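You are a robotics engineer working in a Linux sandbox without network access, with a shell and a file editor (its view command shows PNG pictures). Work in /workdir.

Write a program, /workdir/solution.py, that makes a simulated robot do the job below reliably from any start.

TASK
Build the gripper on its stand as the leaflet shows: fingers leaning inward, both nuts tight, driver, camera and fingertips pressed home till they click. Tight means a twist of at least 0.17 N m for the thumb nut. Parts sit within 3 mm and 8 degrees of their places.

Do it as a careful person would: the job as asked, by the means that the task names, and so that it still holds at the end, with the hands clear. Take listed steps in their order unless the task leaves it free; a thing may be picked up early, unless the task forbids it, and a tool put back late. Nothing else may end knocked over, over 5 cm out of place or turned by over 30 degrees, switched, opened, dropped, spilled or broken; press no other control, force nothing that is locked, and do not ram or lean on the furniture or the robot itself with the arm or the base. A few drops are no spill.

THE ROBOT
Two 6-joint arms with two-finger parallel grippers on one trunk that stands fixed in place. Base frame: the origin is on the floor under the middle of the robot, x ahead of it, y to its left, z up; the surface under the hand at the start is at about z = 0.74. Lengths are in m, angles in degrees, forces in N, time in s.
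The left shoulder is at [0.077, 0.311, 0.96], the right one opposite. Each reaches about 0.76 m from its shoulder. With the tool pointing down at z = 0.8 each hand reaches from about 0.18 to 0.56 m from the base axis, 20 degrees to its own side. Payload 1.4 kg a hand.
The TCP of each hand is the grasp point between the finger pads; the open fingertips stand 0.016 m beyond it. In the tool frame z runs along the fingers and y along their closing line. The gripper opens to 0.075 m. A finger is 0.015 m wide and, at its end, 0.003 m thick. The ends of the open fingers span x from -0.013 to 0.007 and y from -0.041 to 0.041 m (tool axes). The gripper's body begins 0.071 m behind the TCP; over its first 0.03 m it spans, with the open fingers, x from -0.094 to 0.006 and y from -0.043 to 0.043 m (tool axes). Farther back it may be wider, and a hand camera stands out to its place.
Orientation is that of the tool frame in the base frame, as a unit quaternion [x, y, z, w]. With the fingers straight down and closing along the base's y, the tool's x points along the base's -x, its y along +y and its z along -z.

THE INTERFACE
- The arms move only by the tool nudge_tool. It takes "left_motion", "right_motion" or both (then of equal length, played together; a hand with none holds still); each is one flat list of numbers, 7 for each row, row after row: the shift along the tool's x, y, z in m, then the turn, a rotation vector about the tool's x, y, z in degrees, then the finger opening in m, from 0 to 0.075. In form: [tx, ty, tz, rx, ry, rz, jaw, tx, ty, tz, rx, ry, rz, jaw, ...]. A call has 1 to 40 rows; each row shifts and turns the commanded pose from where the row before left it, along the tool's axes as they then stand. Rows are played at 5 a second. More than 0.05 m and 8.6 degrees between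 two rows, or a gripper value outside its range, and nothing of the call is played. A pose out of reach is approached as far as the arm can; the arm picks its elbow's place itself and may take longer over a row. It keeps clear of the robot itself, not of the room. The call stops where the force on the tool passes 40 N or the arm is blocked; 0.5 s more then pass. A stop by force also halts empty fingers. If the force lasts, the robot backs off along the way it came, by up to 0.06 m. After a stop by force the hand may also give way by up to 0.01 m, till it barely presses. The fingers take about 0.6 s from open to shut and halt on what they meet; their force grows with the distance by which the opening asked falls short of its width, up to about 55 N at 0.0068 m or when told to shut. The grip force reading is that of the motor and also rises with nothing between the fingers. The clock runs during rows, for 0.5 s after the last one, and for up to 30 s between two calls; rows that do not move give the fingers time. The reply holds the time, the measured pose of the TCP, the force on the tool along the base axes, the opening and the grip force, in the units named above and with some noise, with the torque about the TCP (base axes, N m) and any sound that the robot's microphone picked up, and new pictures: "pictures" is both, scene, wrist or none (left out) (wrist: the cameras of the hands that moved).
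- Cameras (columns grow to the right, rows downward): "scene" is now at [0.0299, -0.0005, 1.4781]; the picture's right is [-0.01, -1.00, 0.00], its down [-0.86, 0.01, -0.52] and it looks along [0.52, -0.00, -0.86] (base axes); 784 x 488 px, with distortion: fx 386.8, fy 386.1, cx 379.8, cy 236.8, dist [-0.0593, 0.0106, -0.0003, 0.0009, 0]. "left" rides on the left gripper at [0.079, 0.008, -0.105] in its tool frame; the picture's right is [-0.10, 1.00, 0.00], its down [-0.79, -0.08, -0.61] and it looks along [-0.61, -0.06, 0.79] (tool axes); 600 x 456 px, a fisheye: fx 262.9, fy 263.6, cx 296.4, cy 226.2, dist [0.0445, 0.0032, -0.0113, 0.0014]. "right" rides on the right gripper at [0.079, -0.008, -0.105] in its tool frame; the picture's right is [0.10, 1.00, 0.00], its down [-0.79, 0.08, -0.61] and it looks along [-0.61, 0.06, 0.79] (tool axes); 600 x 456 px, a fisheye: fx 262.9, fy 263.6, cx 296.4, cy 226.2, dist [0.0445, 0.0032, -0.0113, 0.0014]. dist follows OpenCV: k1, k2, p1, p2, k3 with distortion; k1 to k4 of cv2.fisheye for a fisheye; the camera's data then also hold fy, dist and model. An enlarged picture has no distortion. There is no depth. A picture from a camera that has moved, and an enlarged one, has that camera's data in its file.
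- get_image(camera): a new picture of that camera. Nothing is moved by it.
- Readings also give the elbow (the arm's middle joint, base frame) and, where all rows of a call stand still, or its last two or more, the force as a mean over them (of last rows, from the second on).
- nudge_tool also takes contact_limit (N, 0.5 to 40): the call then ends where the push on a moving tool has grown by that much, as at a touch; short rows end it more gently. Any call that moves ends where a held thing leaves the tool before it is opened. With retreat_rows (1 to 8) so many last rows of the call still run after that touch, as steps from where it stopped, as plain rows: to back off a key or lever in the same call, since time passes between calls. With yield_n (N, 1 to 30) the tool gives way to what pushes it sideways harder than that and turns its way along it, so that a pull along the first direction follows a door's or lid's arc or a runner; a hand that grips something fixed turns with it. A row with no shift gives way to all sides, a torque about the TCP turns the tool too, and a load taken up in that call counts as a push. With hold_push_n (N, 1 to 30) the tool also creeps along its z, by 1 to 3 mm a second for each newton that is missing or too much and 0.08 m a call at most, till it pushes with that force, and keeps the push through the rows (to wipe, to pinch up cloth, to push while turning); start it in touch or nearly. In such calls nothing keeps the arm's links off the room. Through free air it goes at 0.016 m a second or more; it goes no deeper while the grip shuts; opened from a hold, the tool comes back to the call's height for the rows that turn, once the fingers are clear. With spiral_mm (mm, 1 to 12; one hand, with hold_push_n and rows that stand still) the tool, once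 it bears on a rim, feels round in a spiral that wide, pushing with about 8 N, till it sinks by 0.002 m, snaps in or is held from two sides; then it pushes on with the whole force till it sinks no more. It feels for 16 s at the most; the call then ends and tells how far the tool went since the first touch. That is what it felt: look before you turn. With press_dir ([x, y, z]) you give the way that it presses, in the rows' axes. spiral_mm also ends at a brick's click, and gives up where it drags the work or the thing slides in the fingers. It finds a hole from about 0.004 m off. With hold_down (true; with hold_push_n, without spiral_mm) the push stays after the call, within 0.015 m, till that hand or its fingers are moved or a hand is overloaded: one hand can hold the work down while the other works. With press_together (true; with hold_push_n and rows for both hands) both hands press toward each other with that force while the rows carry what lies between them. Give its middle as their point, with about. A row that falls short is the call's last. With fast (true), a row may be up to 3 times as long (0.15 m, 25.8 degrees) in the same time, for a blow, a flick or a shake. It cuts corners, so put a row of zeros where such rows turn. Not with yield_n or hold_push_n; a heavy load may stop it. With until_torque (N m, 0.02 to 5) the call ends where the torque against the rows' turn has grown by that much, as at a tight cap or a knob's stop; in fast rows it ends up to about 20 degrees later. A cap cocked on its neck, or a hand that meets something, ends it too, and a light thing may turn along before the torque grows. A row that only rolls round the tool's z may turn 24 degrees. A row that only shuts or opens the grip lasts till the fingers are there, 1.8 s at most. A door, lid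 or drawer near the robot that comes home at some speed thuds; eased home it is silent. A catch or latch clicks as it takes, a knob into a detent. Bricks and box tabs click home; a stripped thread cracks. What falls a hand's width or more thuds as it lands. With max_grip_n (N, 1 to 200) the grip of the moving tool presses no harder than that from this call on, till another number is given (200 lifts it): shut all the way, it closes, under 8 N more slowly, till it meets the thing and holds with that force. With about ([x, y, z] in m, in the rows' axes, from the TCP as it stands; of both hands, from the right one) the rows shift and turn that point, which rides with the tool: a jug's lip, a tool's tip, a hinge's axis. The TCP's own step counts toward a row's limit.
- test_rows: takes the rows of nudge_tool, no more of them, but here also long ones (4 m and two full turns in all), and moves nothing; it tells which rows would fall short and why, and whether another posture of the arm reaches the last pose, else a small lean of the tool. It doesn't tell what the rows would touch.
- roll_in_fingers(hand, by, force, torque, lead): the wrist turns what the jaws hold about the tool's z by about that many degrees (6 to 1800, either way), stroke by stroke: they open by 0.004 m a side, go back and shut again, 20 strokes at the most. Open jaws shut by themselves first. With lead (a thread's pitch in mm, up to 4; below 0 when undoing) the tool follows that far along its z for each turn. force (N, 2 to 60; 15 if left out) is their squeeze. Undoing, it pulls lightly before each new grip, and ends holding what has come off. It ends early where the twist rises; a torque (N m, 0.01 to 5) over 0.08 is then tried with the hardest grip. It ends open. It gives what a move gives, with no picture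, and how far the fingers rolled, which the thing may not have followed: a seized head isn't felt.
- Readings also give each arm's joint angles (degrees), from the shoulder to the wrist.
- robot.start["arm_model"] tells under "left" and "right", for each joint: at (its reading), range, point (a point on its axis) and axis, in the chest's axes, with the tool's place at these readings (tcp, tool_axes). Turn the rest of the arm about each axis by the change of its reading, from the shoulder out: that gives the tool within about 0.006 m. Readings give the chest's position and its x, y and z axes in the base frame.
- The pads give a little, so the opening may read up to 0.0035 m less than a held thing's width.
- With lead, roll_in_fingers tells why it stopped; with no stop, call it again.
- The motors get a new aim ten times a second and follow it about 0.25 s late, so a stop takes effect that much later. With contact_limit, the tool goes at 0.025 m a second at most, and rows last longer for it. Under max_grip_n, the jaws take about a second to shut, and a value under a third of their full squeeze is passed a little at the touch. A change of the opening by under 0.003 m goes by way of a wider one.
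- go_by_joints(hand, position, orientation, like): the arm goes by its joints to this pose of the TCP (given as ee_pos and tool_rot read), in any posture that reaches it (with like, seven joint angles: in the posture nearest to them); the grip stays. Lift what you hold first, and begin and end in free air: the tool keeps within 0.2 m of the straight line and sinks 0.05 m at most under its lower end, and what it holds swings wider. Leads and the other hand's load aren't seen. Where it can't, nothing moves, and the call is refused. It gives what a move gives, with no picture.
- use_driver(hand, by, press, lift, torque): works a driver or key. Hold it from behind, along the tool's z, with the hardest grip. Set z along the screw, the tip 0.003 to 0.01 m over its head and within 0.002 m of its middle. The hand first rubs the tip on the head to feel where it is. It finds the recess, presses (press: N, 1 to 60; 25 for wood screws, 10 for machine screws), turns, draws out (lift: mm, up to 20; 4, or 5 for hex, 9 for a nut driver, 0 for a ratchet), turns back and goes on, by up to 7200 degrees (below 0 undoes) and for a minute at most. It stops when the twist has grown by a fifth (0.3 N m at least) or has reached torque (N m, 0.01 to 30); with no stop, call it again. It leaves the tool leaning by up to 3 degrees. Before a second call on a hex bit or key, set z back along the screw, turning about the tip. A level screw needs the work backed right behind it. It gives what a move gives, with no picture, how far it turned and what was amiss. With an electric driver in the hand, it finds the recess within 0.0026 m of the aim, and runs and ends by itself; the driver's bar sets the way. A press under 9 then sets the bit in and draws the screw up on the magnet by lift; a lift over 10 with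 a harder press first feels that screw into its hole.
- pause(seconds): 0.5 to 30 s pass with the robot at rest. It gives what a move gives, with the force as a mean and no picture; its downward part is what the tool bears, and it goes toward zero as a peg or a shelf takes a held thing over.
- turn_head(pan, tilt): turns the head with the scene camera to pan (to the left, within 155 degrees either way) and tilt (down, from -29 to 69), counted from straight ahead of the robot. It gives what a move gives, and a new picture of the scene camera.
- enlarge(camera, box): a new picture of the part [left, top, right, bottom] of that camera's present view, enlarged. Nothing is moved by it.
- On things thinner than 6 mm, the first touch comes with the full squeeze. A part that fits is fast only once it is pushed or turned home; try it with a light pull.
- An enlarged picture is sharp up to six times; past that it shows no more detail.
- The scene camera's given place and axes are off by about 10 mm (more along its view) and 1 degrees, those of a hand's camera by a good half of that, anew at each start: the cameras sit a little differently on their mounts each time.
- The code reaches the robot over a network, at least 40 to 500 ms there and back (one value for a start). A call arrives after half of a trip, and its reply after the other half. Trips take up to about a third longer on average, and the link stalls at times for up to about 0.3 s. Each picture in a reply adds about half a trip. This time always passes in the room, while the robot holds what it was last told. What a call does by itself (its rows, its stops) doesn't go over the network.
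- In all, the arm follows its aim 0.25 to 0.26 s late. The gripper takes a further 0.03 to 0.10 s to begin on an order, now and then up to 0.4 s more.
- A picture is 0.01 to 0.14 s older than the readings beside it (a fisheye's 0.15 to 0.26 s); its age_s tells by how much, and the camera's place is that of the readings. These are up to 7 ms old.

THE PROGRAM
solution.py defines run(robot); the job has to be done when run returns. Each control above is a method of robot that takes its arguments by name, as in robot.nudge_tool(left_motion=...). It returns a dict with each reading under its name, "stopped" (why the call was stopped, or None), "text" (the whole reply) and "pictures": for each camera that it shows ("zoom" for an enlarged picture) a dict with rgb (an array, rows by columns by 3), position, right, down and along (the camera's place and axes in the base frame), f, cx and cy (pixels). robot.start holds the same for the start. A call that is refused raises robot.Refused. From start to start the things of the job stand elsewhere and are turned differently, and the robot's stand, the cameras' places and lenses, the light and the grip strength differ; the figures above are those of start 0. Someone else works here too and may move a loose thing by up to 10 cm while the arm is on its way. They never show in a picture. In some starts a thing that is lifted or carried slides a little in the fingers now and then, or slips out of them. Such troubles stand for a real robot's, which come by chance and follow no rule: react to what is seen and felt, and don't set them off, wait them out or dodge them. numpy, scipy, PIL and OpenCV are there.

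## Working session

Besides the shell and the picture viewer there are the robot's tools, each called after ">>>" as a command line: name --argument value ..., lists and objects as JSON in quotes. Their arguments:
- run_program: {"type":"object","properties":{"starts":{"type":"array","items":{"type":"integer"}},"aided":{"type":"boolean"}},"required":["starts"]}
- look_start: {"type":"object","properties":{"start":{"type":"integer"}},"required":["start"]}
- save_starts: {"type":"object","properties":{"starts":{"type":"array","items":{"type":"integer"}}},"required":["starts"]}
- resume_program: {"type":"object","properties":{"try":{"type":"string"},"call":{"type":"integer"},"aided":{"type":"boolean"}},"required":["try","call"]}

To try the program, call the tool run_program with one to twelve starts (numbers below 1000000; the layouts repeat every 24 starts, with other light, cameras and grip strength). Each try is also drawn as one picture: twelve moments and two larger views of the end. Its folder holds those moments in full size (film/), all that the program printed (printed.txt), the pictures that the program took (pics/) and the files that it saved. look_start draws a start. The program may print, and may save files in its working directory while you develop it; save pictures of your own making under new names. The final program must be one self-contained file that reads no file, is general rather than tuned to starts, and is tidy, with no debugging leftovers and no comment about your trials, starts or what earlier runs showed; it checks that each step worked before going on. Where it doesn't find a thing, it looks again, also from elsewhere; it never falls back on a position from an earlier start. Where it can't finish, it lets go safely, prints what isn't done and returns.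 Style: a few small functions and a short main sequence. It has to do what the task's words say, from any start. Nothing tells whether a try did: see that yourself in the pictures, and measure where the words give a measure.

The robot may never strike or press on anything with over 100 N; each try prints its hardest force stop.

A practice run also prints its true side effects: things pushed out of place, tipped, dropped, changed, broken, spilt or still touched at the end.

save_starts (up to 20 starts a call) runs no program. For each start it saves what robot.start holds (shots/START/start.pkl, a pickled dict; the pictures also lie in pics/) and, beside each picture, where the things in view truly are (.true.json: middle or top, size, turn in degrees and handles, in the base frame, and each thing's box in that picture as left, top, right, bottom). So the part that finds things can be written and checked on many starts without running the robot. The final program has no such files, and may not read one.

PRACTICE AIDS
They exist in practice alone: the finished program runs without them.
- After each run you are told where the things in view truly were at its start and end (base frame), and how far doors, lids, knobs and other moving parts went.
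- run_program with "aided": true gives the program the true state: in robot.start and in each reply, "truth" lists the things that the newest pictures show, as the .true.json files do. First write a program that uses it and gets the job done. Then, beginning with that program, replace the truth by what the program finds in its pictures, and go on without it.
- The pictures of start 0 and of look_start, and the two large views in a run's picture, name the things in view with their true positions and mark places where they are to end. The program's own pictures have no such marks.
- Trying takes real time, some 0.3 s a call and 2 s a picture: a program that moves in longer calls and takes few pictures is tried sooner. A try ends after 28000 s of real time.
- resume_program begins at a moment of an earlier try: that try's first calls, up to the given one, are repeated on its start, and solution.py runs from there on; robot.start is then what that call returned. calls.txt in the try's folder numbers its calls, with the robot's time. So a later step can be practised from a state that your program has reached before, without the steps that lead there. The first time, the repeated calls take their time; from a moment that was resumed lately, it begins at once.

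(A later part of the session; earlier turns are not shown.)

```bash
cd /workdir && cat src/i_work.py
```

```text
# ---------------------------------------------------------------- taking parts and leaving them on the mat

RELAY_COST = 7.0
# How the jaws may meet a part on the mat: how far askew (degrees), how much wider than it (mm), and at what cost.
APPROACHES = np.array([(0, 16, 0), (0, 9, 5)] + [(s * skew, 16 + skew / 2, skew / 5) for skew in (8, 16, 24, 32) for s in SIDES])


class Seat:
    """Where a part belongs. It meets the rim at the height entry, and slides in freely down to the height rest.

    A slider meshes with the pinion only as far from the middle as its twin is."""

    def __init__(self, kind, base, relative, entry=0.0, rest=0.0, twin=None):
        self.kind, self.base, self.relative, self.entry, self.rest, self.twin = kind, base, relative, entry, rest, twin
        self.clicks, self.movable, self.tried = kind in ("driver", "fingertip", "camera"), kind in MOVABLE, False

    @property
    def frame(self):
        travel = (inv(self.base.frame) @ self.twin.frame + self.relative)[0, 3] if self.twin else 0.0
        return self.base.frame @ self.relative @ pose(EX * travel)

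    def tool(self, arm, height):
        return shifted(self.frame, self.frame[:3, 2] * height) @ inv(arm.hold)

    def height(self, frame):
        """How high a part in this pose is above the seat, at its highest corner."""
        corners = BODY[self.kind].corners
        return (apply(inv(self.frame) @ frame, corners) - corners)[:, 2].max()

    def aside(self, frame):
        off = twist(inv(self.frame) @ frame)
        turn = off[3:] * (0.4, 0.4, 0.8 * bool(PERIOD[self.kind]))
        return np.hypot(norm(off[:2]), norm(turn) * BODY[self.kind].radius)

    def holds(self, frame):
        """Whether a part in this pose is as far in as it slides by itself."""
        play = 3.2 if self.twin else 8 if self.movable else 2.5
        return self.height(frame) < self.rest + 2.2 * MM and self.aside(frame) < play * MM


def grasps_for(thing):
    """The grasps for a part as it lies."""
    if not thing.toppled:
        return GRASPS[thing.kind]
    grasps = [grasp for grasp in grasps_of(thing.kind, range(-180, 180, 6))
              if grasp.cost < 1.7 and (thing.frame @ grasp.tool)[2, 2] < -0.5]
    slopes = [abs((thing.frame @ grasp.tool)[2, 1]) for grasp in grasps]
    return [grasp for grasp, slope in zip(grasps, slopes) if slope < min(slopes) + 0.1]


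def source_site(bench, thing, planned=()):
    """The ways to take a part. On the mat the jaws may meet it askew, and turn it square as they shut."""
    turnable = PERIOD[thing.kind] > 90 and thing.on_mat and not thing.toppled
    skews, spares, costs = APPROACHES[:None if turnable else 2].T
    site = Site(bench.arms, grasps_for(thing), [thing.frame @ flat(0, 0, 0, skew) for skew in skews],
                bench.besides(thing) + list(planned), spares * MM, 0.045, 0.6)
    site.cost += costs + np.outer([300 * norm(grasp.point[:2]) ** 2 for grasp in site.grasps], abs(skews))
    return site


def free_poses(bench, body, turn):
    """Poses on the mat for a body that is turned so: in front of the stand or beside it, with room all round."""
    taken = ~bench.mat * np.uint8(1)
    for thing in bench.things:
        cv2.fillConvexPoly(taken, cv2.convexHull(cells_of(thing.corners)[:, ::-1]), 1)
    free, back = cv2.distanceTransform(1 - taken, cv2.DIST_L2, 5) * CELL, inv(bench.stand.frame)
    rests = [flat(0, 0, 0, yaw) @ resting(body, turn) for yaw in range(0, 360, 30)]
    frames = [shifted(rest, spot) for spot in GROUND[::16, ::16][free[::16, ::16] > 0.035]
              if spot[0] > 0.23 and apply(back, spot)[1] < 0.03 and norm(apply(back, spot)) < 0.5 for rest in rests]
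    frames = [frame for frame in frames if free[tuple(cells_of(apply(frame, body.probes)).T)].min() > 0.022]
    if not frames:
        raise Trouble("there is no room on the mat")
    return frames


def some(frames, count):
    return np.random.default_rng(0).permutation(frames)[:count]


def goal_site(bench, thing, seat, holder=None):
    """Where a part goes next, in any grasp or in that of its holder: to its seat, or, if it has toppled, upright."""
    arms, grasps = held_grasp(holder) if holder else (bench.arms, grasps_for(thing))
    if not thing.toppled:
        frames = [seat.frame @ turn for turn in symmetries(seat.kind)]
        return Site(arms, grasps, frames, bench.besides(thing), 0.006, seat.entry + 0.03)
    axes = np.unique([(thing.frame @ grasp.tool)[:3, 1].round(4) for grasp in grasps_for(thing)], axis=0)
    turns = [rot(axis * angle * DEG) @ thing.frame[:3, :3] for axis in axes for angle in (40, 70, 80, 90, 100)]
    least = min(map(tilt_of, turns))
    frames = some([frame for turn in turns if tilt_of(turn) < least + 31 for frame in free_poses(bench, thing.body, turn)], 1500)
    site = Site(arms, grasps, frames, bench.besides(thing), 0.016, 0.045, 0.6)
    site.cost += [(tilt_of(frame) - least) / 3 for frame in frames]
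    return site


def held_grasp(arm):
    """The arm and its grasp, reckoned a little higher, as the part may drop the last of its way."""
    return [arm], [Grasp(inv(arm.hold) @ pose(-EZ * 1.5 * MM), arm.width + MM)]


def choose(bench, seat):
    """The part to take next for a seat, and how: straight to its goal if that is easy enough."""
    options = []
    for thing in bench.loose(seat.kind):
        source, goal = source_site(bench, thing), goal_site(bench, thing, seat)
        direct, first = Move(source, goal), Move(source)
        urge = 100 * (not thing.on_mat)
        options += [(direct.cost - urge, thing, direct),
                    (first.cost + Move(goal).cost + RELAY_COST - urge, thing, first)]
    cost, thing, move = min(options, key=lambda option: option[0], default=(np.inf, None, None))
    if np.isinf(cost):
        raise Trouble(f"no {seat.kind} is in sight and within reach")
    return thing, move


def examine(bench, thing):
    """Goes to see from close by how a part lies."""
    above = flat(*thing.middle[:2], thing.corners[:, 2].max())
    move = Move(Site(bench.arms, GRASPS["motor"], [above], bench.things, 0.035, 0.02))
    if np.isfinite(move.cost):
        move.arm.wait(0, move.opening)
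        bench.travel(move.arm, move.frame @ move.grasp.tool)
        bench.identify(move.arm, thing)


def off_grasp(arm, tool):
    """The shift and turn from the tool to a pose, at the pads and in the tool's axes."""
    return twist(pose(-PAD) @ inv(arm.tool) @ tool @ pose(PAD))


def reach_for(bench, arm, thing, approach):
    """Brings the open jaws round a part, to a pose in the part's frame."""
    above = (thing.corners - apply(thing.frame @ approach, PAD))[:, 2].max() + 0.012
    tool, view = bench.travel(arm, shifted(thing.frame @ approach, EZ * (above + 0.006)))
    seen = bench.refit(arm, view, thing) > 0.55
    seen = seen or bench.locate(arm, view, [thing]) and bench.refit(arm, view, thing) > 0.55
    note_off("pick 0", arm.tool @ inv(approach), thing.frame, arm)  #DEV
    for attempt in range(6):
        if not seen:
            bench.forget(thing)
            raise Trouble(f"the {thing.kind} is not where it was")
        arm.correct(tool, max(1 - 0.2 * attempt, 0.6))
        tool = thing.frame @ approach
        if arm.solve(tool)[1] < 2 or clearance(arm, tool, arm.jaw, bench.besides(thing)) < 0:
            break
        view = bench.look(arm, arm.lower(tool, RUN_IN if attempt else max(above, RUN_IN)))
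        seen = bench.refit(arm, view, thing) > 0.45 or not thing.on_mat
        note_off("pick 1", arm.tool @ inv(approach), thing.frame, arm)  #DEV
        if seen and norm(off_grasp(arm, thing.frame @ approach)[:3] * (1, 0.7, 1)) < (2 + 0.4 * attempt) * MM:
            return
    raise Trouble(f"the hand does not get round the {thing.kind}")


def grip(bench, thing, move, seat):
    """Shuts the jaws on the part for a seat and finds how it sits in them."""
    arm, grasp = move.arm, move.grasp
    note("=====", thing.kind, True, arm.hand, round(tilt_of(-grasp.tool)), grasp.point * 1000, grasp.width * 1000, move.cost, "skew", yaw_of(inv(thing.frame) @ move.frame))  #DEV
    approach = inv(thing.frame) @ move.frame @ grasp.tool
    arm.wait(0, move.opening)
    reach_for(bench, arm, thing, approach)
    arm.play(arm.wait(1, 0.0), "wrist", max_grip_n=200)
    squared = nudged(arm.tool, off_grasp(arm, thing.frame @ approach) * (1, 0, 1, 0, 1, 0), PAD) @ inv(grasp.tool)
    thing.frame = dragged(thing.frame, squared)
    view = View(arm.reply["pictures"][arm.hand])
    bench.locate(arm, view, [other for other in bench.landmarks(arm) if other is not thing])
    bench.refit(arm, view, thing)
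    note("  hold", off_grasp(arm, thing.frame @ grasp.tool) * np.r_[[1000] * 3, [1 / DEG] * 3], (arm.width - grasp.width) * 1000)  #DEV
    if abs(arm.width - grasp.width + MM) > 3 * MM:
        arm.play(arm.wait(1, move.opening))
        raise Trouble(f"the grip missed the {thing.kind}")
    arm.hold = nudged(np.eye(4), off_grasp(arm, thing.frame @ grasp.tool) * (1, 1, 1, 0, 1, 0), PAD) @ inv(grasp.tool)
    arm.held, arm.hold_quality, arm.seat = thing, 1.0, seat
    bench.things.remove(thing)


def pick(bench, thing, move, seat):
    grip(bench, thing, move, seat)
    move.arm.play(move.arm.shift(EZ * 0.045, 0.012))


def release(bench, arm, frame):
    """Lets go of the held part, which should be in this pose, and looks closely at it."""
    thing, arm.held = arm.held, None
    spare = next(spare for spare in (0.02, 0.014, 0.01, 0.007, 0.005)
                 if spare < 0.006 or clearance(arm, arm.tool, arm.width + spare, bench.things) > 2 * MM)
    thing.frame = frame
    bench.things.append(thing)
    rise = thing.corners[:, 2].max() - arm.tool[2, 3] + 0.032
    arm.play(arm.wait(2, arm.width + spare) + arm.shift(EZ * rise, 0.006) + arm.wait(2))
    return check_seat(bench, arm, thing)


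def check_seat(bench, arm, thing):
    """Finds the pose of a part just below the hand; false if it is not there."""
    for lift in (MM, 5 * MM):
        view = bench.close_look(arm, thing.corners, max(0.012, 0.06 - thing.body.radius) + 2 * lift,
                                [other for other in bench.landmarks(arm) if other is not thing])
        quality = bench.find_seat(arm, view, thing, lift)
        note_all(bench, arm, view)  #DEV
        if quality > SURE:
            break
    return quality > 0.5


def lay(bench, arm, frame):
    """Leaves the held part on the mat in this pose."""
    def tool(height):
        return shifted(frame, EZ * height) @ inv(arm.hold)

    thing, toppled = arm.held, arm.held.toppled
    note("! down", thing.kind, (frame[:2, 3] * 1000).round(), round(tilt_of(frame)))  #DEV
    arm.correct(bench.travel(arm, tool(0.014))[0])
    bench.inspect(arm, Seat(thing.kind, bench.stand, inv(bench.stand.frame) @ frame))
    for _ in range(3):
        bench.look(arm, arm.lower(tool(-MM)))
        if apply(arm.load, thing.body.corners)[:, 2].min() < TABLE_Z + MM:
            break
        arm.correct(tool(-MM), 0.8)
    if not release(bench, arm, dragged(frame, arm.load)) or toppled:
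        bench.identify(arm, thing)


def set_down(bench, arm):
    """Leaves the held part on a free spot of the mat, from which it is easy to bring to its goal."""
    thing = arm.held
    frames = some(free_poses(bench, thing.body, thing.frame[:3, :3] if thing.toppled else np.eye(3)), 1000)
    lay(bench, arm, best_stop(Site(*held_grasp(arm), frames, bench.things, 0.016, 0.045, 0.6),
                              Site(bench.arms, grasps_for(thing), frames, bench.things, 0.016, 0.045, 0.6),
                              goal_site(bench, thing, arm.seat)))


# ---------------------------------------------------------------- putting parts in their seats

def hover(bench, arm, seat):
    """Brings the held part just above the rim of its seat."""
    for attempt in range(6):
        aim = seat.tool(arm, seat.entry + 3 * MM)
        arm.play(arm.lower(aim) + arm.wait(1))
        bench.inspect(arm, seat)
        arm.correct(aim, 0.85 if attempt == 0 else 0.55)
        note_off("put 1", arm.load, seat.frame, arm)  #DEV
        if seat.aside(arm.load) < (0.9 + 0.1 * attempt) * MM:
            return
    if seat.aside(arm.load) > 5 * MM:
        raise Trouble(f"the {seat.kind} does not come over its seat")


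def sink(bench, arm, seat):
    """Lowers the held part into its seat step by step, shaking it where it catches; false if it stays caught."""
    aim, enough = seat.entry - 3.5 * MM, seat.entry - 3 * MM if seat.clicks else seat.rest + 1.5 * MM
    for _ in range(12):
        arm.play(arm.glide(seat.tool(arm, aim)) + arm.wait(1))
        wanted = max(aim + 2.5 * MM, enough)
        if seat.height(arm.load) > wanted or aim > seat.entry - 4 * MM or aim < enough:
            bench.inspect(arm, seat)
        note_off("put 2", arm.load, seat.frame, arm)  #DEV
        for size in (2 * MM, 3 * MM):
            if seat.height(arm.load) > wanted:
                aim = seat.height(arm.load) - 3.5 * MM
                wanted = max(aim + 2.2 * MM, enough)
                arm.play(arm.glide(seat.tool(arm, aim)) + arm.wiggle(size) + arm.wait(1))
                bench.inspect(arm, seat)
                note_off("put 3", arm.load, seat.frame, arm)  #DEV
        height = seat.height(arm.load)
        if height > wanted or height < enough:
            break
        aim = max(height - (10 * MM if height < seat.entry - 2 * MM else 5 * MM), seat.rest - 1.5 * MM)
    return seat.height(arm.load) < enough


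def press(bench, arm, seat):
    """Presses the held part home, harder and harder until it clicks, then eases off without pulling."""
    for force in (7, 14, 21, 28, 34):
        arm.play(arm.glide(seat.tool(arm, 0.0), force) + (arm.wiggle(MM) if force > 25 else []) + arm.wait(1))
        note_off("put 4", arm.load, seat.frame, arm)  #DEV
        if bench.clicked:
            break
        arm.centre(seat.tool(arm, 0.0), (0.6, 0.6, 0))
    arm.play(arm.glide(seat.tool(arm, 0.0), force / 4))


def leave(bench, arm, seat):
    """Lets go of the part in its seat, pressing it home first if it is one that clicks."""
    if seat.clicks:
        press(bench, arm, seat)
    thing, level = arm.held, shifted(seat.frame, EZ * seat.rest * (not bench.clicked))
    found = release(bench, arm, shifted(level, (arm.load - level)[:3, 3] * (0.7, 0.7, 0) * seat.movable))
    note_off("SEAT", thing.frame, seat.frame, arm)  #DEV
    if not found and not bench.clicked:
        bench.forget(thing)
        raise Trouble(f"the {thing.kind} is not to be seen in its seat")


def put(bench, arm, seat):
    """Puts the held part in its seat."""
    seat.tried = True
    aim, _ = bench.travel(arm, seat.tool(arm, seat.entry + 0.012))
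    bench.inspect(arm, seat)
    note_off("put 0", arm.load, seat.frame, arm)  #DEV
    arm.correct(aim)
    for _ in range(4):
        tool = seat.tool(arm, 1.5 * MM)
        if arm.solve(tool)[1] < 1 or clearance(arm, tool, arm.width + 0.005, bench.things) < 0:
            raise Trouble(f"the {seat.kind} cannot reach its seat as it is held")
        hover(bench, arm, seat)
        if sink(bench, arm, seat):
            return leave(bench, arm, seat)
        arm.play(arm.glide(seat.tool(arm, seat.entry + 3 * MM)))
    raise Trouble(f"the {seat.kind} does not go into its seat")


def move_in_place(bench, thing):
    """The best way to take hold of a part on the stand."""
    move = Move(Site(bench.arms, GRASPS[thing.kind], [thing.frame], bench.besides(thing), 0.012, 0.045))
    if np.isinf(move.cost):
        raise Trouble(f"no hand gets at the {thing.kind}")
    return move


def look_in_seat(bench, seat):
    """Looks whether a missing part is in its seat already."""
    thing = Thing(seat.kind, shifted(seat.frame, EZ * seat.rest))
    move = move_in_place(bench, thing)
    move.arm.wait(0, min(move.opening + 0.02, OPEN))
    bench.things.append(thing)
    bench.travel(move.arm, shifted(thing.frame @ move.grasp.tool, EZ * 0.04))
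    if not check_seat(bench, move.arm, thing):
        bench.forget(thing)


def shift_finger(bench, finger, by):
    """Takes hold of a finger and moves it outward with its slider."""
    move, outward = move_in_place(bench, finger), unit(finger.frame[:3, 0] * (1, 1, 0))
    arm, fixed = move.arm, [thing for thing in bench.landmarks(move.arm) if thing.kind not in MOVABLE]

    def place():
        bench.close_look(arm, finger.frame[:3, 3], 0.07, fixed)
        return apply(arm.tool @ inv(move.grasp.tool), EZ * 0.007) @ outward

    note("=====", "shift", True, arm.hand, round(tilt_of(-move.grasp.tool)), move.grasp.point * 1000, move.cost, by * 1000)  #DEV
    arm.wait(0, move.opening)
    reach_for(bench, arm, finger, move.grasp.tool)
    arm.play(arm.wait(2, 0.0), max_grip_n=200)
    aim = place() + by
    for _ in range(8):
        arm.play(arm.shift(outward * (0.6 * by + np.sign(by) * 0.4 * MM), 0.7 * MM) + arm.wait(2))
        by = aim - place()
        note("! left to go", by * 1000, np.array(arm.reply[arm.hand + "_ft_force"]))  #DEV
        if abs(by) < 0.45 * MM or abs(by) > 12 * MM:
            break
    arm.play(arm.wait(2, move.opening) + arm.shift(EZ * 0.07, 0.008))


# ---------------------------------------------------------------- turning the nuts

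LEAD, NUT_OPENING, TIGHT = 1.0 * MM, 0.036, 0.42


def nut_arc(bench, nut, seat):
    """The arm and the longest clockwise run of grasps round a nut that are in reach and clear of the other parts."""
    best = (0.0, None, None)
    for arm in bench.arms:
        for pitch in (10, 18, 25, 32, 39):
            grasps = np.array([grasp_at((0, 0, 12), yaw, pitch, 0, 0).tool for yaw in range(720, 0, -8)])
            joints, room = arm.solve(seat.frame @ grasps)
            room = np.minimum(room, arm.solve(shifted(seat.frame, EZ * 0.02) @ grasps)[1] + 1)
            free = np.tile([spare > 6 and clearance(arm, tool, NUT_OPENING, bench.besides(nut)) > 4 * MM
                            for tool, spare in zip(seat.frame @ grasps[:45], room)], 2)
            first = 0
            for last in range(90):
                if not free[last] or not free[last - 1] or abs(joints[last] - joints[last - 1]).max() > 30 * DEG:
                    first = last + (not free[last])
                if last > first:
                    worth = (last - first) * (1 - pitch / 60) * min(room[first:last + 1].mean() / 12, 1)
                    best = max(best, (worth, arm, grasps[first:last + 1]), key=lambda item: item[0])
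    if best[0] < 1:
        raise Trouble("no hand can turn the nut")
    return best[1:]


def stroke(arm, tools, torque=None):
    """Turns a nut through these poses of the tool, and goes back with open jaws.

    Without a torque the grip is light, and slips once the nut is down. With one, true tells that the nut withstood it."""
    def rows(poses, count=1):
        joints = arm.solve(poses)[0] + arm.lag
        return arm.through([way for a, b in zip(joints, joints[1:]) for way in np.linspace(a, b, count + 1)[1:]])

    if torque:
        arm.play(arm.wait(1, 0.0), max_grip_n=200)
        if abs(arm.width - 23 * MM) > 2 * MM:
            raise Trouble("the grip missed the nut")
        tight = arm.play(rows(tools, 3) + arm.wait(1), until_torque=torque)
        note("TIGHT", tight, off_grasp(arm, tools[-1])[:3] * 1000, np.array(arm.reply[arm.hand + "_wrist_torque"]), yaw_of(arm.tool @ inv(tools[0])))  #DEV
        arm.play(arm.wait(1, NUT_OPENING))
        if tight:
            return True
    else:
        arm.play(arm.wait(1, 0.0) + rows(tools) + arm.wait(1) + arm.wait(1, NUT_OPENING), max_grip_n=12)
    arm.centre(tools[-1], 0.25)
    arm.play(rows(tools[::-1]))
    arm.centre(tools[0], 0.25)
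    return False


def screw_down(bench, nut, seat):
    """Runs a nut down, then turns it with the hardest grip until it withstands the twist, or slips even in that."""
    arm, grasps = nut_arc(bench, nut, seat)
    drop, forced = LEAD * (len(grasps) - 1) / 45, 0.0
    arm.wait(0, NUT_OPENING)
    arm.centre(bench.travel(arm, shifted(nut.frame @ grasps[0], EZ * RUN_IN))[0], 1.0)
    arm.play(arm.lower(nut.frame @ grasps[0]))
    for _ in range(12 + int(seat.rest / drop / 2)):
        if not check_seat(bench, arm, nut):
            raise Trouble("the nut is not to be seen on its stud")
        height = (nut.frame - seat.frame)[2, 3]
        nut.frame = shifted(seat.frame, EZ * max(height, 0))
        note("NUT", height * 1000, off_grasp(arm, nut.frame @ grasps[0])[:3] * 1000, arm.hand, tilt_of(-grasps[0]), len(grasps), true_yaw(nut))  #DEV
        if height > 0.3 * MM + drop:
            for _ in range(min(int((height - 0.15 * MM) / drop), 6)):
                nut.frame = shifted(nut.frame, -EZ * drop)
                stroke(arm, nut.frame @ grasps)
        elif stroke(arm, nut.frame @ grasps, TIGHT) or (forced := forced + drop) > 1.5 * LEAD:
            return arm.play(arm.shift(EZ * 0.03, 0.006))
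    raise Trouble("the nut does not come tight")
```

```bash
cd /workdir && cat src/y_dev.py src/z_main.py; cat ed.py st.py rng.sh mkx.sh
```

```text
import pickle, time, sys, traceback
np.set_printoptions(precision=2,suppress=True,linewidth=250)
DEV={'out':None,'t':0,'fix':[],'n':0,'calls':0,'pics':0,'t0':time.time(),'truth':None}
def note(*a):
    print(f"[{DEV['calls']} {DEV['t']:.0f}s]",' '.join(' '.join((f'{v:.2f}' if isinstance(v,float) else str(np.array(v)) if isinstance(v,list) and v and isinstance(v[0],float) else str(v)).split()) for v in a),file=DEV['out'] or sys.stdout,flush=True)
def note_fix(arm,view,layout,fit,root,camera):
    x=root@fit.x[:6];DEV['n']+=1
    note('fix',DEV['n'],arm.hand,view.model or 'zoom',fit.quality,x[:3]*1000,x[3:]/DEG)
    DEV['fix'].append(dict(hand=arm.hand,q=arm.joints,reading=arm.reading,cmd=arm.command,mount=arm.mount,cam=nudged(camera,x),quality=fit.quality,zoom=view.model!='fisheye',held=arm.held and arm.held.kind,F=arm.reply[arm.hand+'_ft_force'],spread=root@fit.spread[:6,:6]@root.T))
    note_fit(view,layout(fit.x)[0],DEV['n'])
def note_fit(view,scene,name):
    if DEV['out'] is None: return
    tr=Trace(view,scene);im=(255*(view.rgb/255.)**.75).astype(np.uint8)
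    if len(tr.owner):
        tr.search(scene,2.5);off,_=tr.match(scene,.8)
        for p,e in zip(tr.origin,off): cv2.circle(im,(int(round(p[0])),int(round(p[1]))),0 if view.model else 1,(0,255,0) if abs(e)<.8 else (255,0,0),-1)
    cv2.imwrite(f'f{name}.jpg',im[::-1,::-1,::-1],[1,92])
class Spy:
    def __init__(s,robot):
        s.robot,s.start,s.Refused=robot,robot.start,robot.Refused;DEV['out']=open('out.txt','w');DEV['raw']=open('raw.txt','w')
    def __getattr__(s,name):
        def call(**kw):
            r=getattr(s.robot,name)(**kw);DEV['calls']+=1;DEV['t']=r.get('time',DEV['t']);DEV['pics']+=len(r.get('pictures') or ());DEV['truth']=r.get('truth') or DEV['truth'];watch(r)
            extra=[l for l in r['text'].split('\n') if l and not l.startswith(('left_','right_','chest','head','time','right joints','left joints','stops so far'))] if name not in('enlarge','get_image') else []
            extra=[l for l in extra if 'picture' not in l and 'camera' not in l]
            if extra: note('   >>',name,[l[:150] for l in extra])
            print(DEV['calls'],name,{k:(v if 'motion' not in k else len(v)//7) for k,v in kw.items()},r['text'].replace('\n',' | '),file=DEV['raw'],flush=True)
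            return r
        return call
def dev_end():
    pickle.dump(DEV['fix'],open('fix.pkl','wb'));note('END pics',DEV['pics'],'real',time.time()-DEV['t0'],'cpu',time.process_time())
def note_off(name,frame,goal,arm):
    a=arm.joints[0];R=rot(EZ*-a)
    note(name,R@(frame-goal)[:3,3]*1000,R@rotvec(frame@inv(goal))/DEG,'lag',((solve_joints(arm.hand,arm.command)[0]-solve_joints(arm.hand,arm.reading)[0])/DEG).round(1),'b',int(arm.bend(arm.joints)/DEG),'F',np.array(arm.reply[arm.hand+'_ft_force']),'q',DEV['fix'][-1]['quality'])
def note_all(bench,arm,view):
    own=arm.own_scene()
    if arm.held: own[-1]=own[-1][:2]+(True,)
    note_fit(view,scene_of(bench.landmarks(arm),arm.camera)+own,DEV['n'])
class _P(pickle.Pickler):
    def persistent_id(s,o):
        if isinstance(o,Spy): return 'robot'
        if isinstance(o,Body): return next(k for k in BODY if BODY[k] is o)
        if isinstance(o,type) and o.__name__ in globals() and globals()[o.__name__] is o and o.__module__==Spy.__module__: return '#'+o.__name__
def dev_save(name,*state):
    _P(open(f'ck_{name}_{DEV["calls"]}.pkl','wb')).dump((DEV['calls'],DEV['n'],state))
def dev_load(f,robot):
    u=pickle.Unpickler(open(f,'rb'))
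    class U(pickle.Unpickler):
        def persistent_load(s,k): return robot if k=='robot' else globals()[k[1:]] if k[0]=='#' else BODY[k]
    DEV['calls'],DEV['n'],state=U(open(f,'rb')).load();return state
def watch(r):
    seen=DEV.setdefault('seen',[]);tcps=[np.array(r[h+'_ee_pos']) for h in HANDS if h+'_ee_pos' in r] or DEV.get('tcps',[]);DEV['tcps']=tcps
    for t in r.get('truth') or []:
        n,c=t['name'].split()[-1],np.array(t['centre'])
        if n not in KIT or t['foot_top_z'][0]>.745 or any(norm(c-p)<.06 for p in tcps): continue
        old=[norm(c-p) for k,p in seen if k==n]
        if not old or min(old)>.004:
            if len(old)>=KIT[n] and (min(old)<.105 or t.get('tilt')): note('! moved',n,round(min(old)*1000),'to',(c[:2]*1000).round(),'tilt',t.get('tilt'))
            seen.append((n,c))
def true_yaw(th):
    T=[t for t in DEV['truth'] or [] if th.kind==t['name'].split()[-1] and norm(t['centre']-th.middle)<.02]
    return T and T[0]['yaw']
def true_pose(th):
    T=[t for t in DEV['truth'] or [] if th.kind==t['name'].split()[-1] and norm(t['centre']-th.middle)<.04]
    return T and (T[0]['centre'],T[0]['tilt'])
def note_riders(bench,view,camera):
    DEV['n']+=1;note_fit(view,scene_of([t for t in bench.things if t.kind!='leaflet'],camera),DEV['n']);B=inv(bench.stand.frame)
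    f=lambda L:' '.join(f'{k[0]}{k[-1]}{x:+.1f}' for k,x in sorted(L))
    T=[(t['name'].split()[-1],apply(B,t['centre'])*1000) for t in DEV['truth'] or [] if t['centre'][2]>.81];c=[p[0] for k,p in T if k in('channel','cover','pinion')]
    note('! riders',DEV['n'],f([(t.kind,apply(B,t.middle)[0]*1000) for t in bench.riders()]),'true',f([(k,p[0]-np.mean(c)) for k,p in T if k in MOVABLE and c]))


# ---------------------------------------------------------------- the job

# The sliders go this far from the middle (mm): a little outward of their places, as the fingers lean inward in their play.
SPREAD = 36.2
# Each part, the step whose part bears it (else the stand), its place on that (mm and degrees), and the heights (mm)
# at which it meets the rim and at which it has to be pressed or turned to go on.
STEPS = [("driver", None, (-37, 0, 25.6, 0), 9.3, 4.2), ("motor", None, (0, 0, 25.6, 0), 12.4, 0),
         ("channel", None, (0, 0, 70.1, 0), 35.8, 0), ("pinion", 1, (0, 0, 49.6, -6.3), 14.4, 0),
         ("slider", None, (SPREAD, 0, 75.2, 0), 10.5, 0), ("slider", None, (-SPREAD, 0, 75.2, 180), 10.5, 0),
         ("cover", None, (0, 0, 85.7, 0), 20.2, 0),
         ("nut", None, (66, 0, 93.6, 0), 12.3, 6.4), ("nut", None, (-66, 0, 93.6, 0), 12.3, 6.4),
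         ("finger", 4, (0, 0, 21, 0), 14, 0), ("finger", 5, (0, 0, 21, 0), 14, 0),
         ("fingertip", 9, (-12, 0, 54.2, 0), 13.3, 4.2), ("fingertip", 10, (-12, 0, 54.2, 0), 13.3, 4.2),
         ("camera", None, (0, -46, 44, 0), 8.9, 4.2)]


def seat_of(step, stand, built):
    kind, on, (x, y, z, yaw), entry, rest = step
    twin = built[-1] if kind == "slider" == built[-1].kind else None
    return Seat(kind, built[on] if on else stand, flat(x * MM, y * MM, z * MM, yaw), entry * MM, rest * MM, twin)


def back_off(bench):
    """Brings the hands clear, leaving a held part in its seat if it is there, else on the mat."""
    for arm in bench.arms:
        if arm.held and (arm.seat.holds(arm.load) or arm.seat.clicks and bench.clicked):
            leave(bench, arm, arm.seat)
        if not arm.held and arm.jaw == 0:
            arm.play(arm.wait(1, arm.width + 0.012))
        if arm.tool[2, 3] < TABLE_Z + 0.2:
            arm.play(arm.shift(EZ * 0.045, 0.005))
        if arm.held:
            set_down(bench, arm)
        bench.park(arm)


def persist(action, bench, *arguments):
    """Does an action until it succeeds, beginning anew after each trouble."""
    for attempt in range(8):
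        try:
            if attempt:
                back_off(bench)
            return action(bench, *arguments)
        except (Trouble, bench.robot.Refused) as trouble:
            reason = str(trouble)
            print("trouble:", reason)
            note("TROUBLE", trouble)  #DEV
    raise Trouble(reason)


def look_over(bench, seat):
    """Makes sure of where and how the loose parts lie."""
    bench.survey()
    if seat.tried and seat.kind in bench.missing():
        look_in_seat(bench, seat)
    if bench.missing():
        bench.look_round()
    for thing in [thing for thing in bench.things if thing.doubtful]:
        examine(bench, thing)


def make_room(bench, built):
    """Moves the loose parts that would be out of reach by the time of their turn."""
    planned = []
    for step in STEPS[len(built):]:
        seat = seat_of(step, bench.stand, built + planned)
        for thing in bench.loose(seat.kind):
            if planned and thing.on_mat and not thing.stays_in_reach:
                now = Move(source_site(bench, thing))
                if Move(source_site(bench, thing, planned)).cost > now.cost + RELAY_COST:
                    pick(bench, thing, now, seat)
                    set_down(bench, now.arm)
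        planned.append(Thing(seat.kind, seat.frame))
    for thing in bench.things:
        thing.stays_in_reach = True


def fetch(bench, seat):
    """Takes a part to its seat or sets it upright; where one grasp will not do, to a better place on the mat."""
    thing, move = choose(bench, seat)
    pick(bench, thing, move, seat)
    onward = Move(goal_site(bench, thing, seat, move.arm))
    if onward.cost >= Move(goal_site(bench, thing, seat)).cost + RELAY_COST + 1:
        set_down(bench, move.arm)
    elif thing.toppled:
        lay(bench, move.arm, onward.frame)
    else:
        move.arm.hold = move.arm.hold @ inv(onward.frame) @ seat.frame
        put(bench, move.arm, seat)


def fit(bench, seat, built):
    """Works on until a part is seen in its seat and, if it is to click, has clicked; gives the part."""
    look_over(bench, seat)
    make_room(bench, built)
    for _ in range(8):
        thing = min(bench.loose(seat.kind), key=lambda thing: norm((thing.frame - seat.frame)[:3, 3]), default=None)
        if not thing or not (seat.holds(thing.frame) or seat.clicks and bench.clicked):
            fetch(bench, seat)
            if seat.kind in ("slider", "cover", "finger"):
                bench.gauge()
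        elif seat.clicks and not bench.clicked:
            move = move_in_place(bench, thing)
            grip(bench, thing, move, seat)
            move.arm.play(move.arm.glide(seat.tool(move.arm, 5 * MM)))
            leave(bench, move.arm, seat)
        else:
            if not seat.movable and seat.kind != "motor":
                thing.frame = shifted(seat.frame, EZ * seat.rest * (not seat.clicks))
            thing.loose = False
            return thing
    raise Trouble(f"the {seat.kind} does not stay in its seat")


def centre_fingers(bench):
    """Moves the fingers along the channel until both stand in their places."""
    def short(finger):
        return SPREAD * MM - abs(apply(inv(bench.stand.frame) @ finger.frame, EZ * 0.007)[0])

    for attempt in range(6):
        bench.gauge()
        finger = max((thing for thing in bench.riders() if thing.kind == "finger"), key=lambda thing: abs(short(thing)))
        if abs(short(finger)) < (0.9 + 0.1 * attempt) * MM:
            return
        shift_finger(bench, finger, short(finger))
    raise Trouble("the fingers do not stay in their places")


def build(bench, built):
    for step in STEPS[len(built):]:
        dev_save(len(built), bench, built)  #DEV
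        seat = seat_of(step, bench.stand, built)
        bench.sounds.clear()
        thing = persist(fit, bench, seat, built)
        for _ in range(2 * (seat.kind == "nut")):
            persist(screw_down, bench, thing, seat)
        built.append(thing)


def run(robot):
    robot = Spy(robot)  #DEV
    bench, built = Bench(robot), []
    try:
        persist(Bench.get_bearings, bench)
        note("missing", bench.missing())  #DEV
        build(bench, built)
        dev_save(len(built), bench, built)  #DEV
        persist(centre_fingers, bench)
        print("The gripper is built.")
    except Trouble as trouble:
        print(f"Given up, as {trouble}. Not done:", *(f"{step[0]}," for step in STEPS[len(built):]), "centring.")
        note("NOT DONE", trouble)  #DEV
    try:
        persist(back_off, bench)
    except Trouble as trouble:
        print(f"The hands are not clear, as {trouble}.")
    dev_end()  #DEV
def sub(f,a,b):
    f='/workdir/src/'+f;s=open(f).read();assert a in s,(f,a);open(f,'w').write(s.replace(a,b))
def cut(f,a,b,new):
    f='/workdir/src/'+f;s=open(f).read();i=s.index(a);j=s.index(b,i) if b else len(s);open(f,'w').write(s[:i]+new+s[j:])
# compact per-step summary of runs
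import sys,re,glob
for pat in sys.argv[1:]:
  for d in sorted(glob.glob(f'runs/{pat}*')):
    out=[];cur=None
    def flush():
        if cur: out.append(cur['n']+':'+''.join(f"{k}{cur[k]}" for k in 'khswp' if cur[k])+cur['x'])
    for l in open(d+'/out.txt'):
        m=re.match(r'\[(\d+) (\d+)s\] (.*)',l)
        if not m: continue
        b=m[3]
        if b.startswith('====='):
            flush();w=b.split();cur=dict(n=w[1][:3]+w[1][6:7]+('' if w[2]=='True' else '~')+w[3][0].upper()+w[4],k=0,h=0,s=0,w=0,p=0,x='')
        elif b.startswith('END'): flush();cur=None;out.append(f'END {m[2]}s real '+b.split()[4].split('.')[0])
        elif cur is None:
            if b.startswith(('TROU','Trace','missing [\'')): out.append(f'<{m[1]} {b[-110:]}>')
        elif b.startswith('pick 1'): cur['k']+=1
        elif re.match('put [1-4]',b): cur['hswp'[int(b[4])-1]]+=1
        elif 'snap' in b: cur['x']+='*'
        elif b.startswith('TIGHT'): cur['x']+='T' if 'True' in b else 't'
        elif b.startswith('SEAT'):
            v=[float(x) for x in re.findall(r'-?\d+\.\d*',b)[:6]]
            if max(map(abs,v[:3]))>1.3 or max(map(abs,v[3:5]))>3: cur['x']+='(S '+' '.join(f'{x:.1f}' for x in v)+')'
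        elif b.startswith('tight way'): cur['x']+='(tw'+b.split()[2].split('.')[0]+')'
        elif b.startswith(('TROU','Trace','>>','NOT','!')) and 'torque grew' not in b: cur['x']+=f'<{m[1]} {b[-130:] if b[0]=="T" else b[:130]}>'
    flush();print(d[5:],' '.join(out));print()
#!/bin/bash
# rng.sh run from to pattern
awk -v a=$2 -v b=$3 '{n=substr($1,2)+0} n>=a && n<=b' runs/$1/out.txt | grep -E "${4:-.}" | sed -E 's/ lag \[[^]]*\]//; s/^\[([0-9]+) [0-9]+s\]/\1/; s/ q 0.*//; s/([0-9]\.[0-9])[0-9]( |\])/\1\2/g; s/\[ /[/g; s/ \]/]/g' | cut -c1-${W:-150} | head -${N:-60}
#!/bin/bash
cd /workdir; cat $(ls src/[a-y]_*.py) exp/$1.py > solution.py
```

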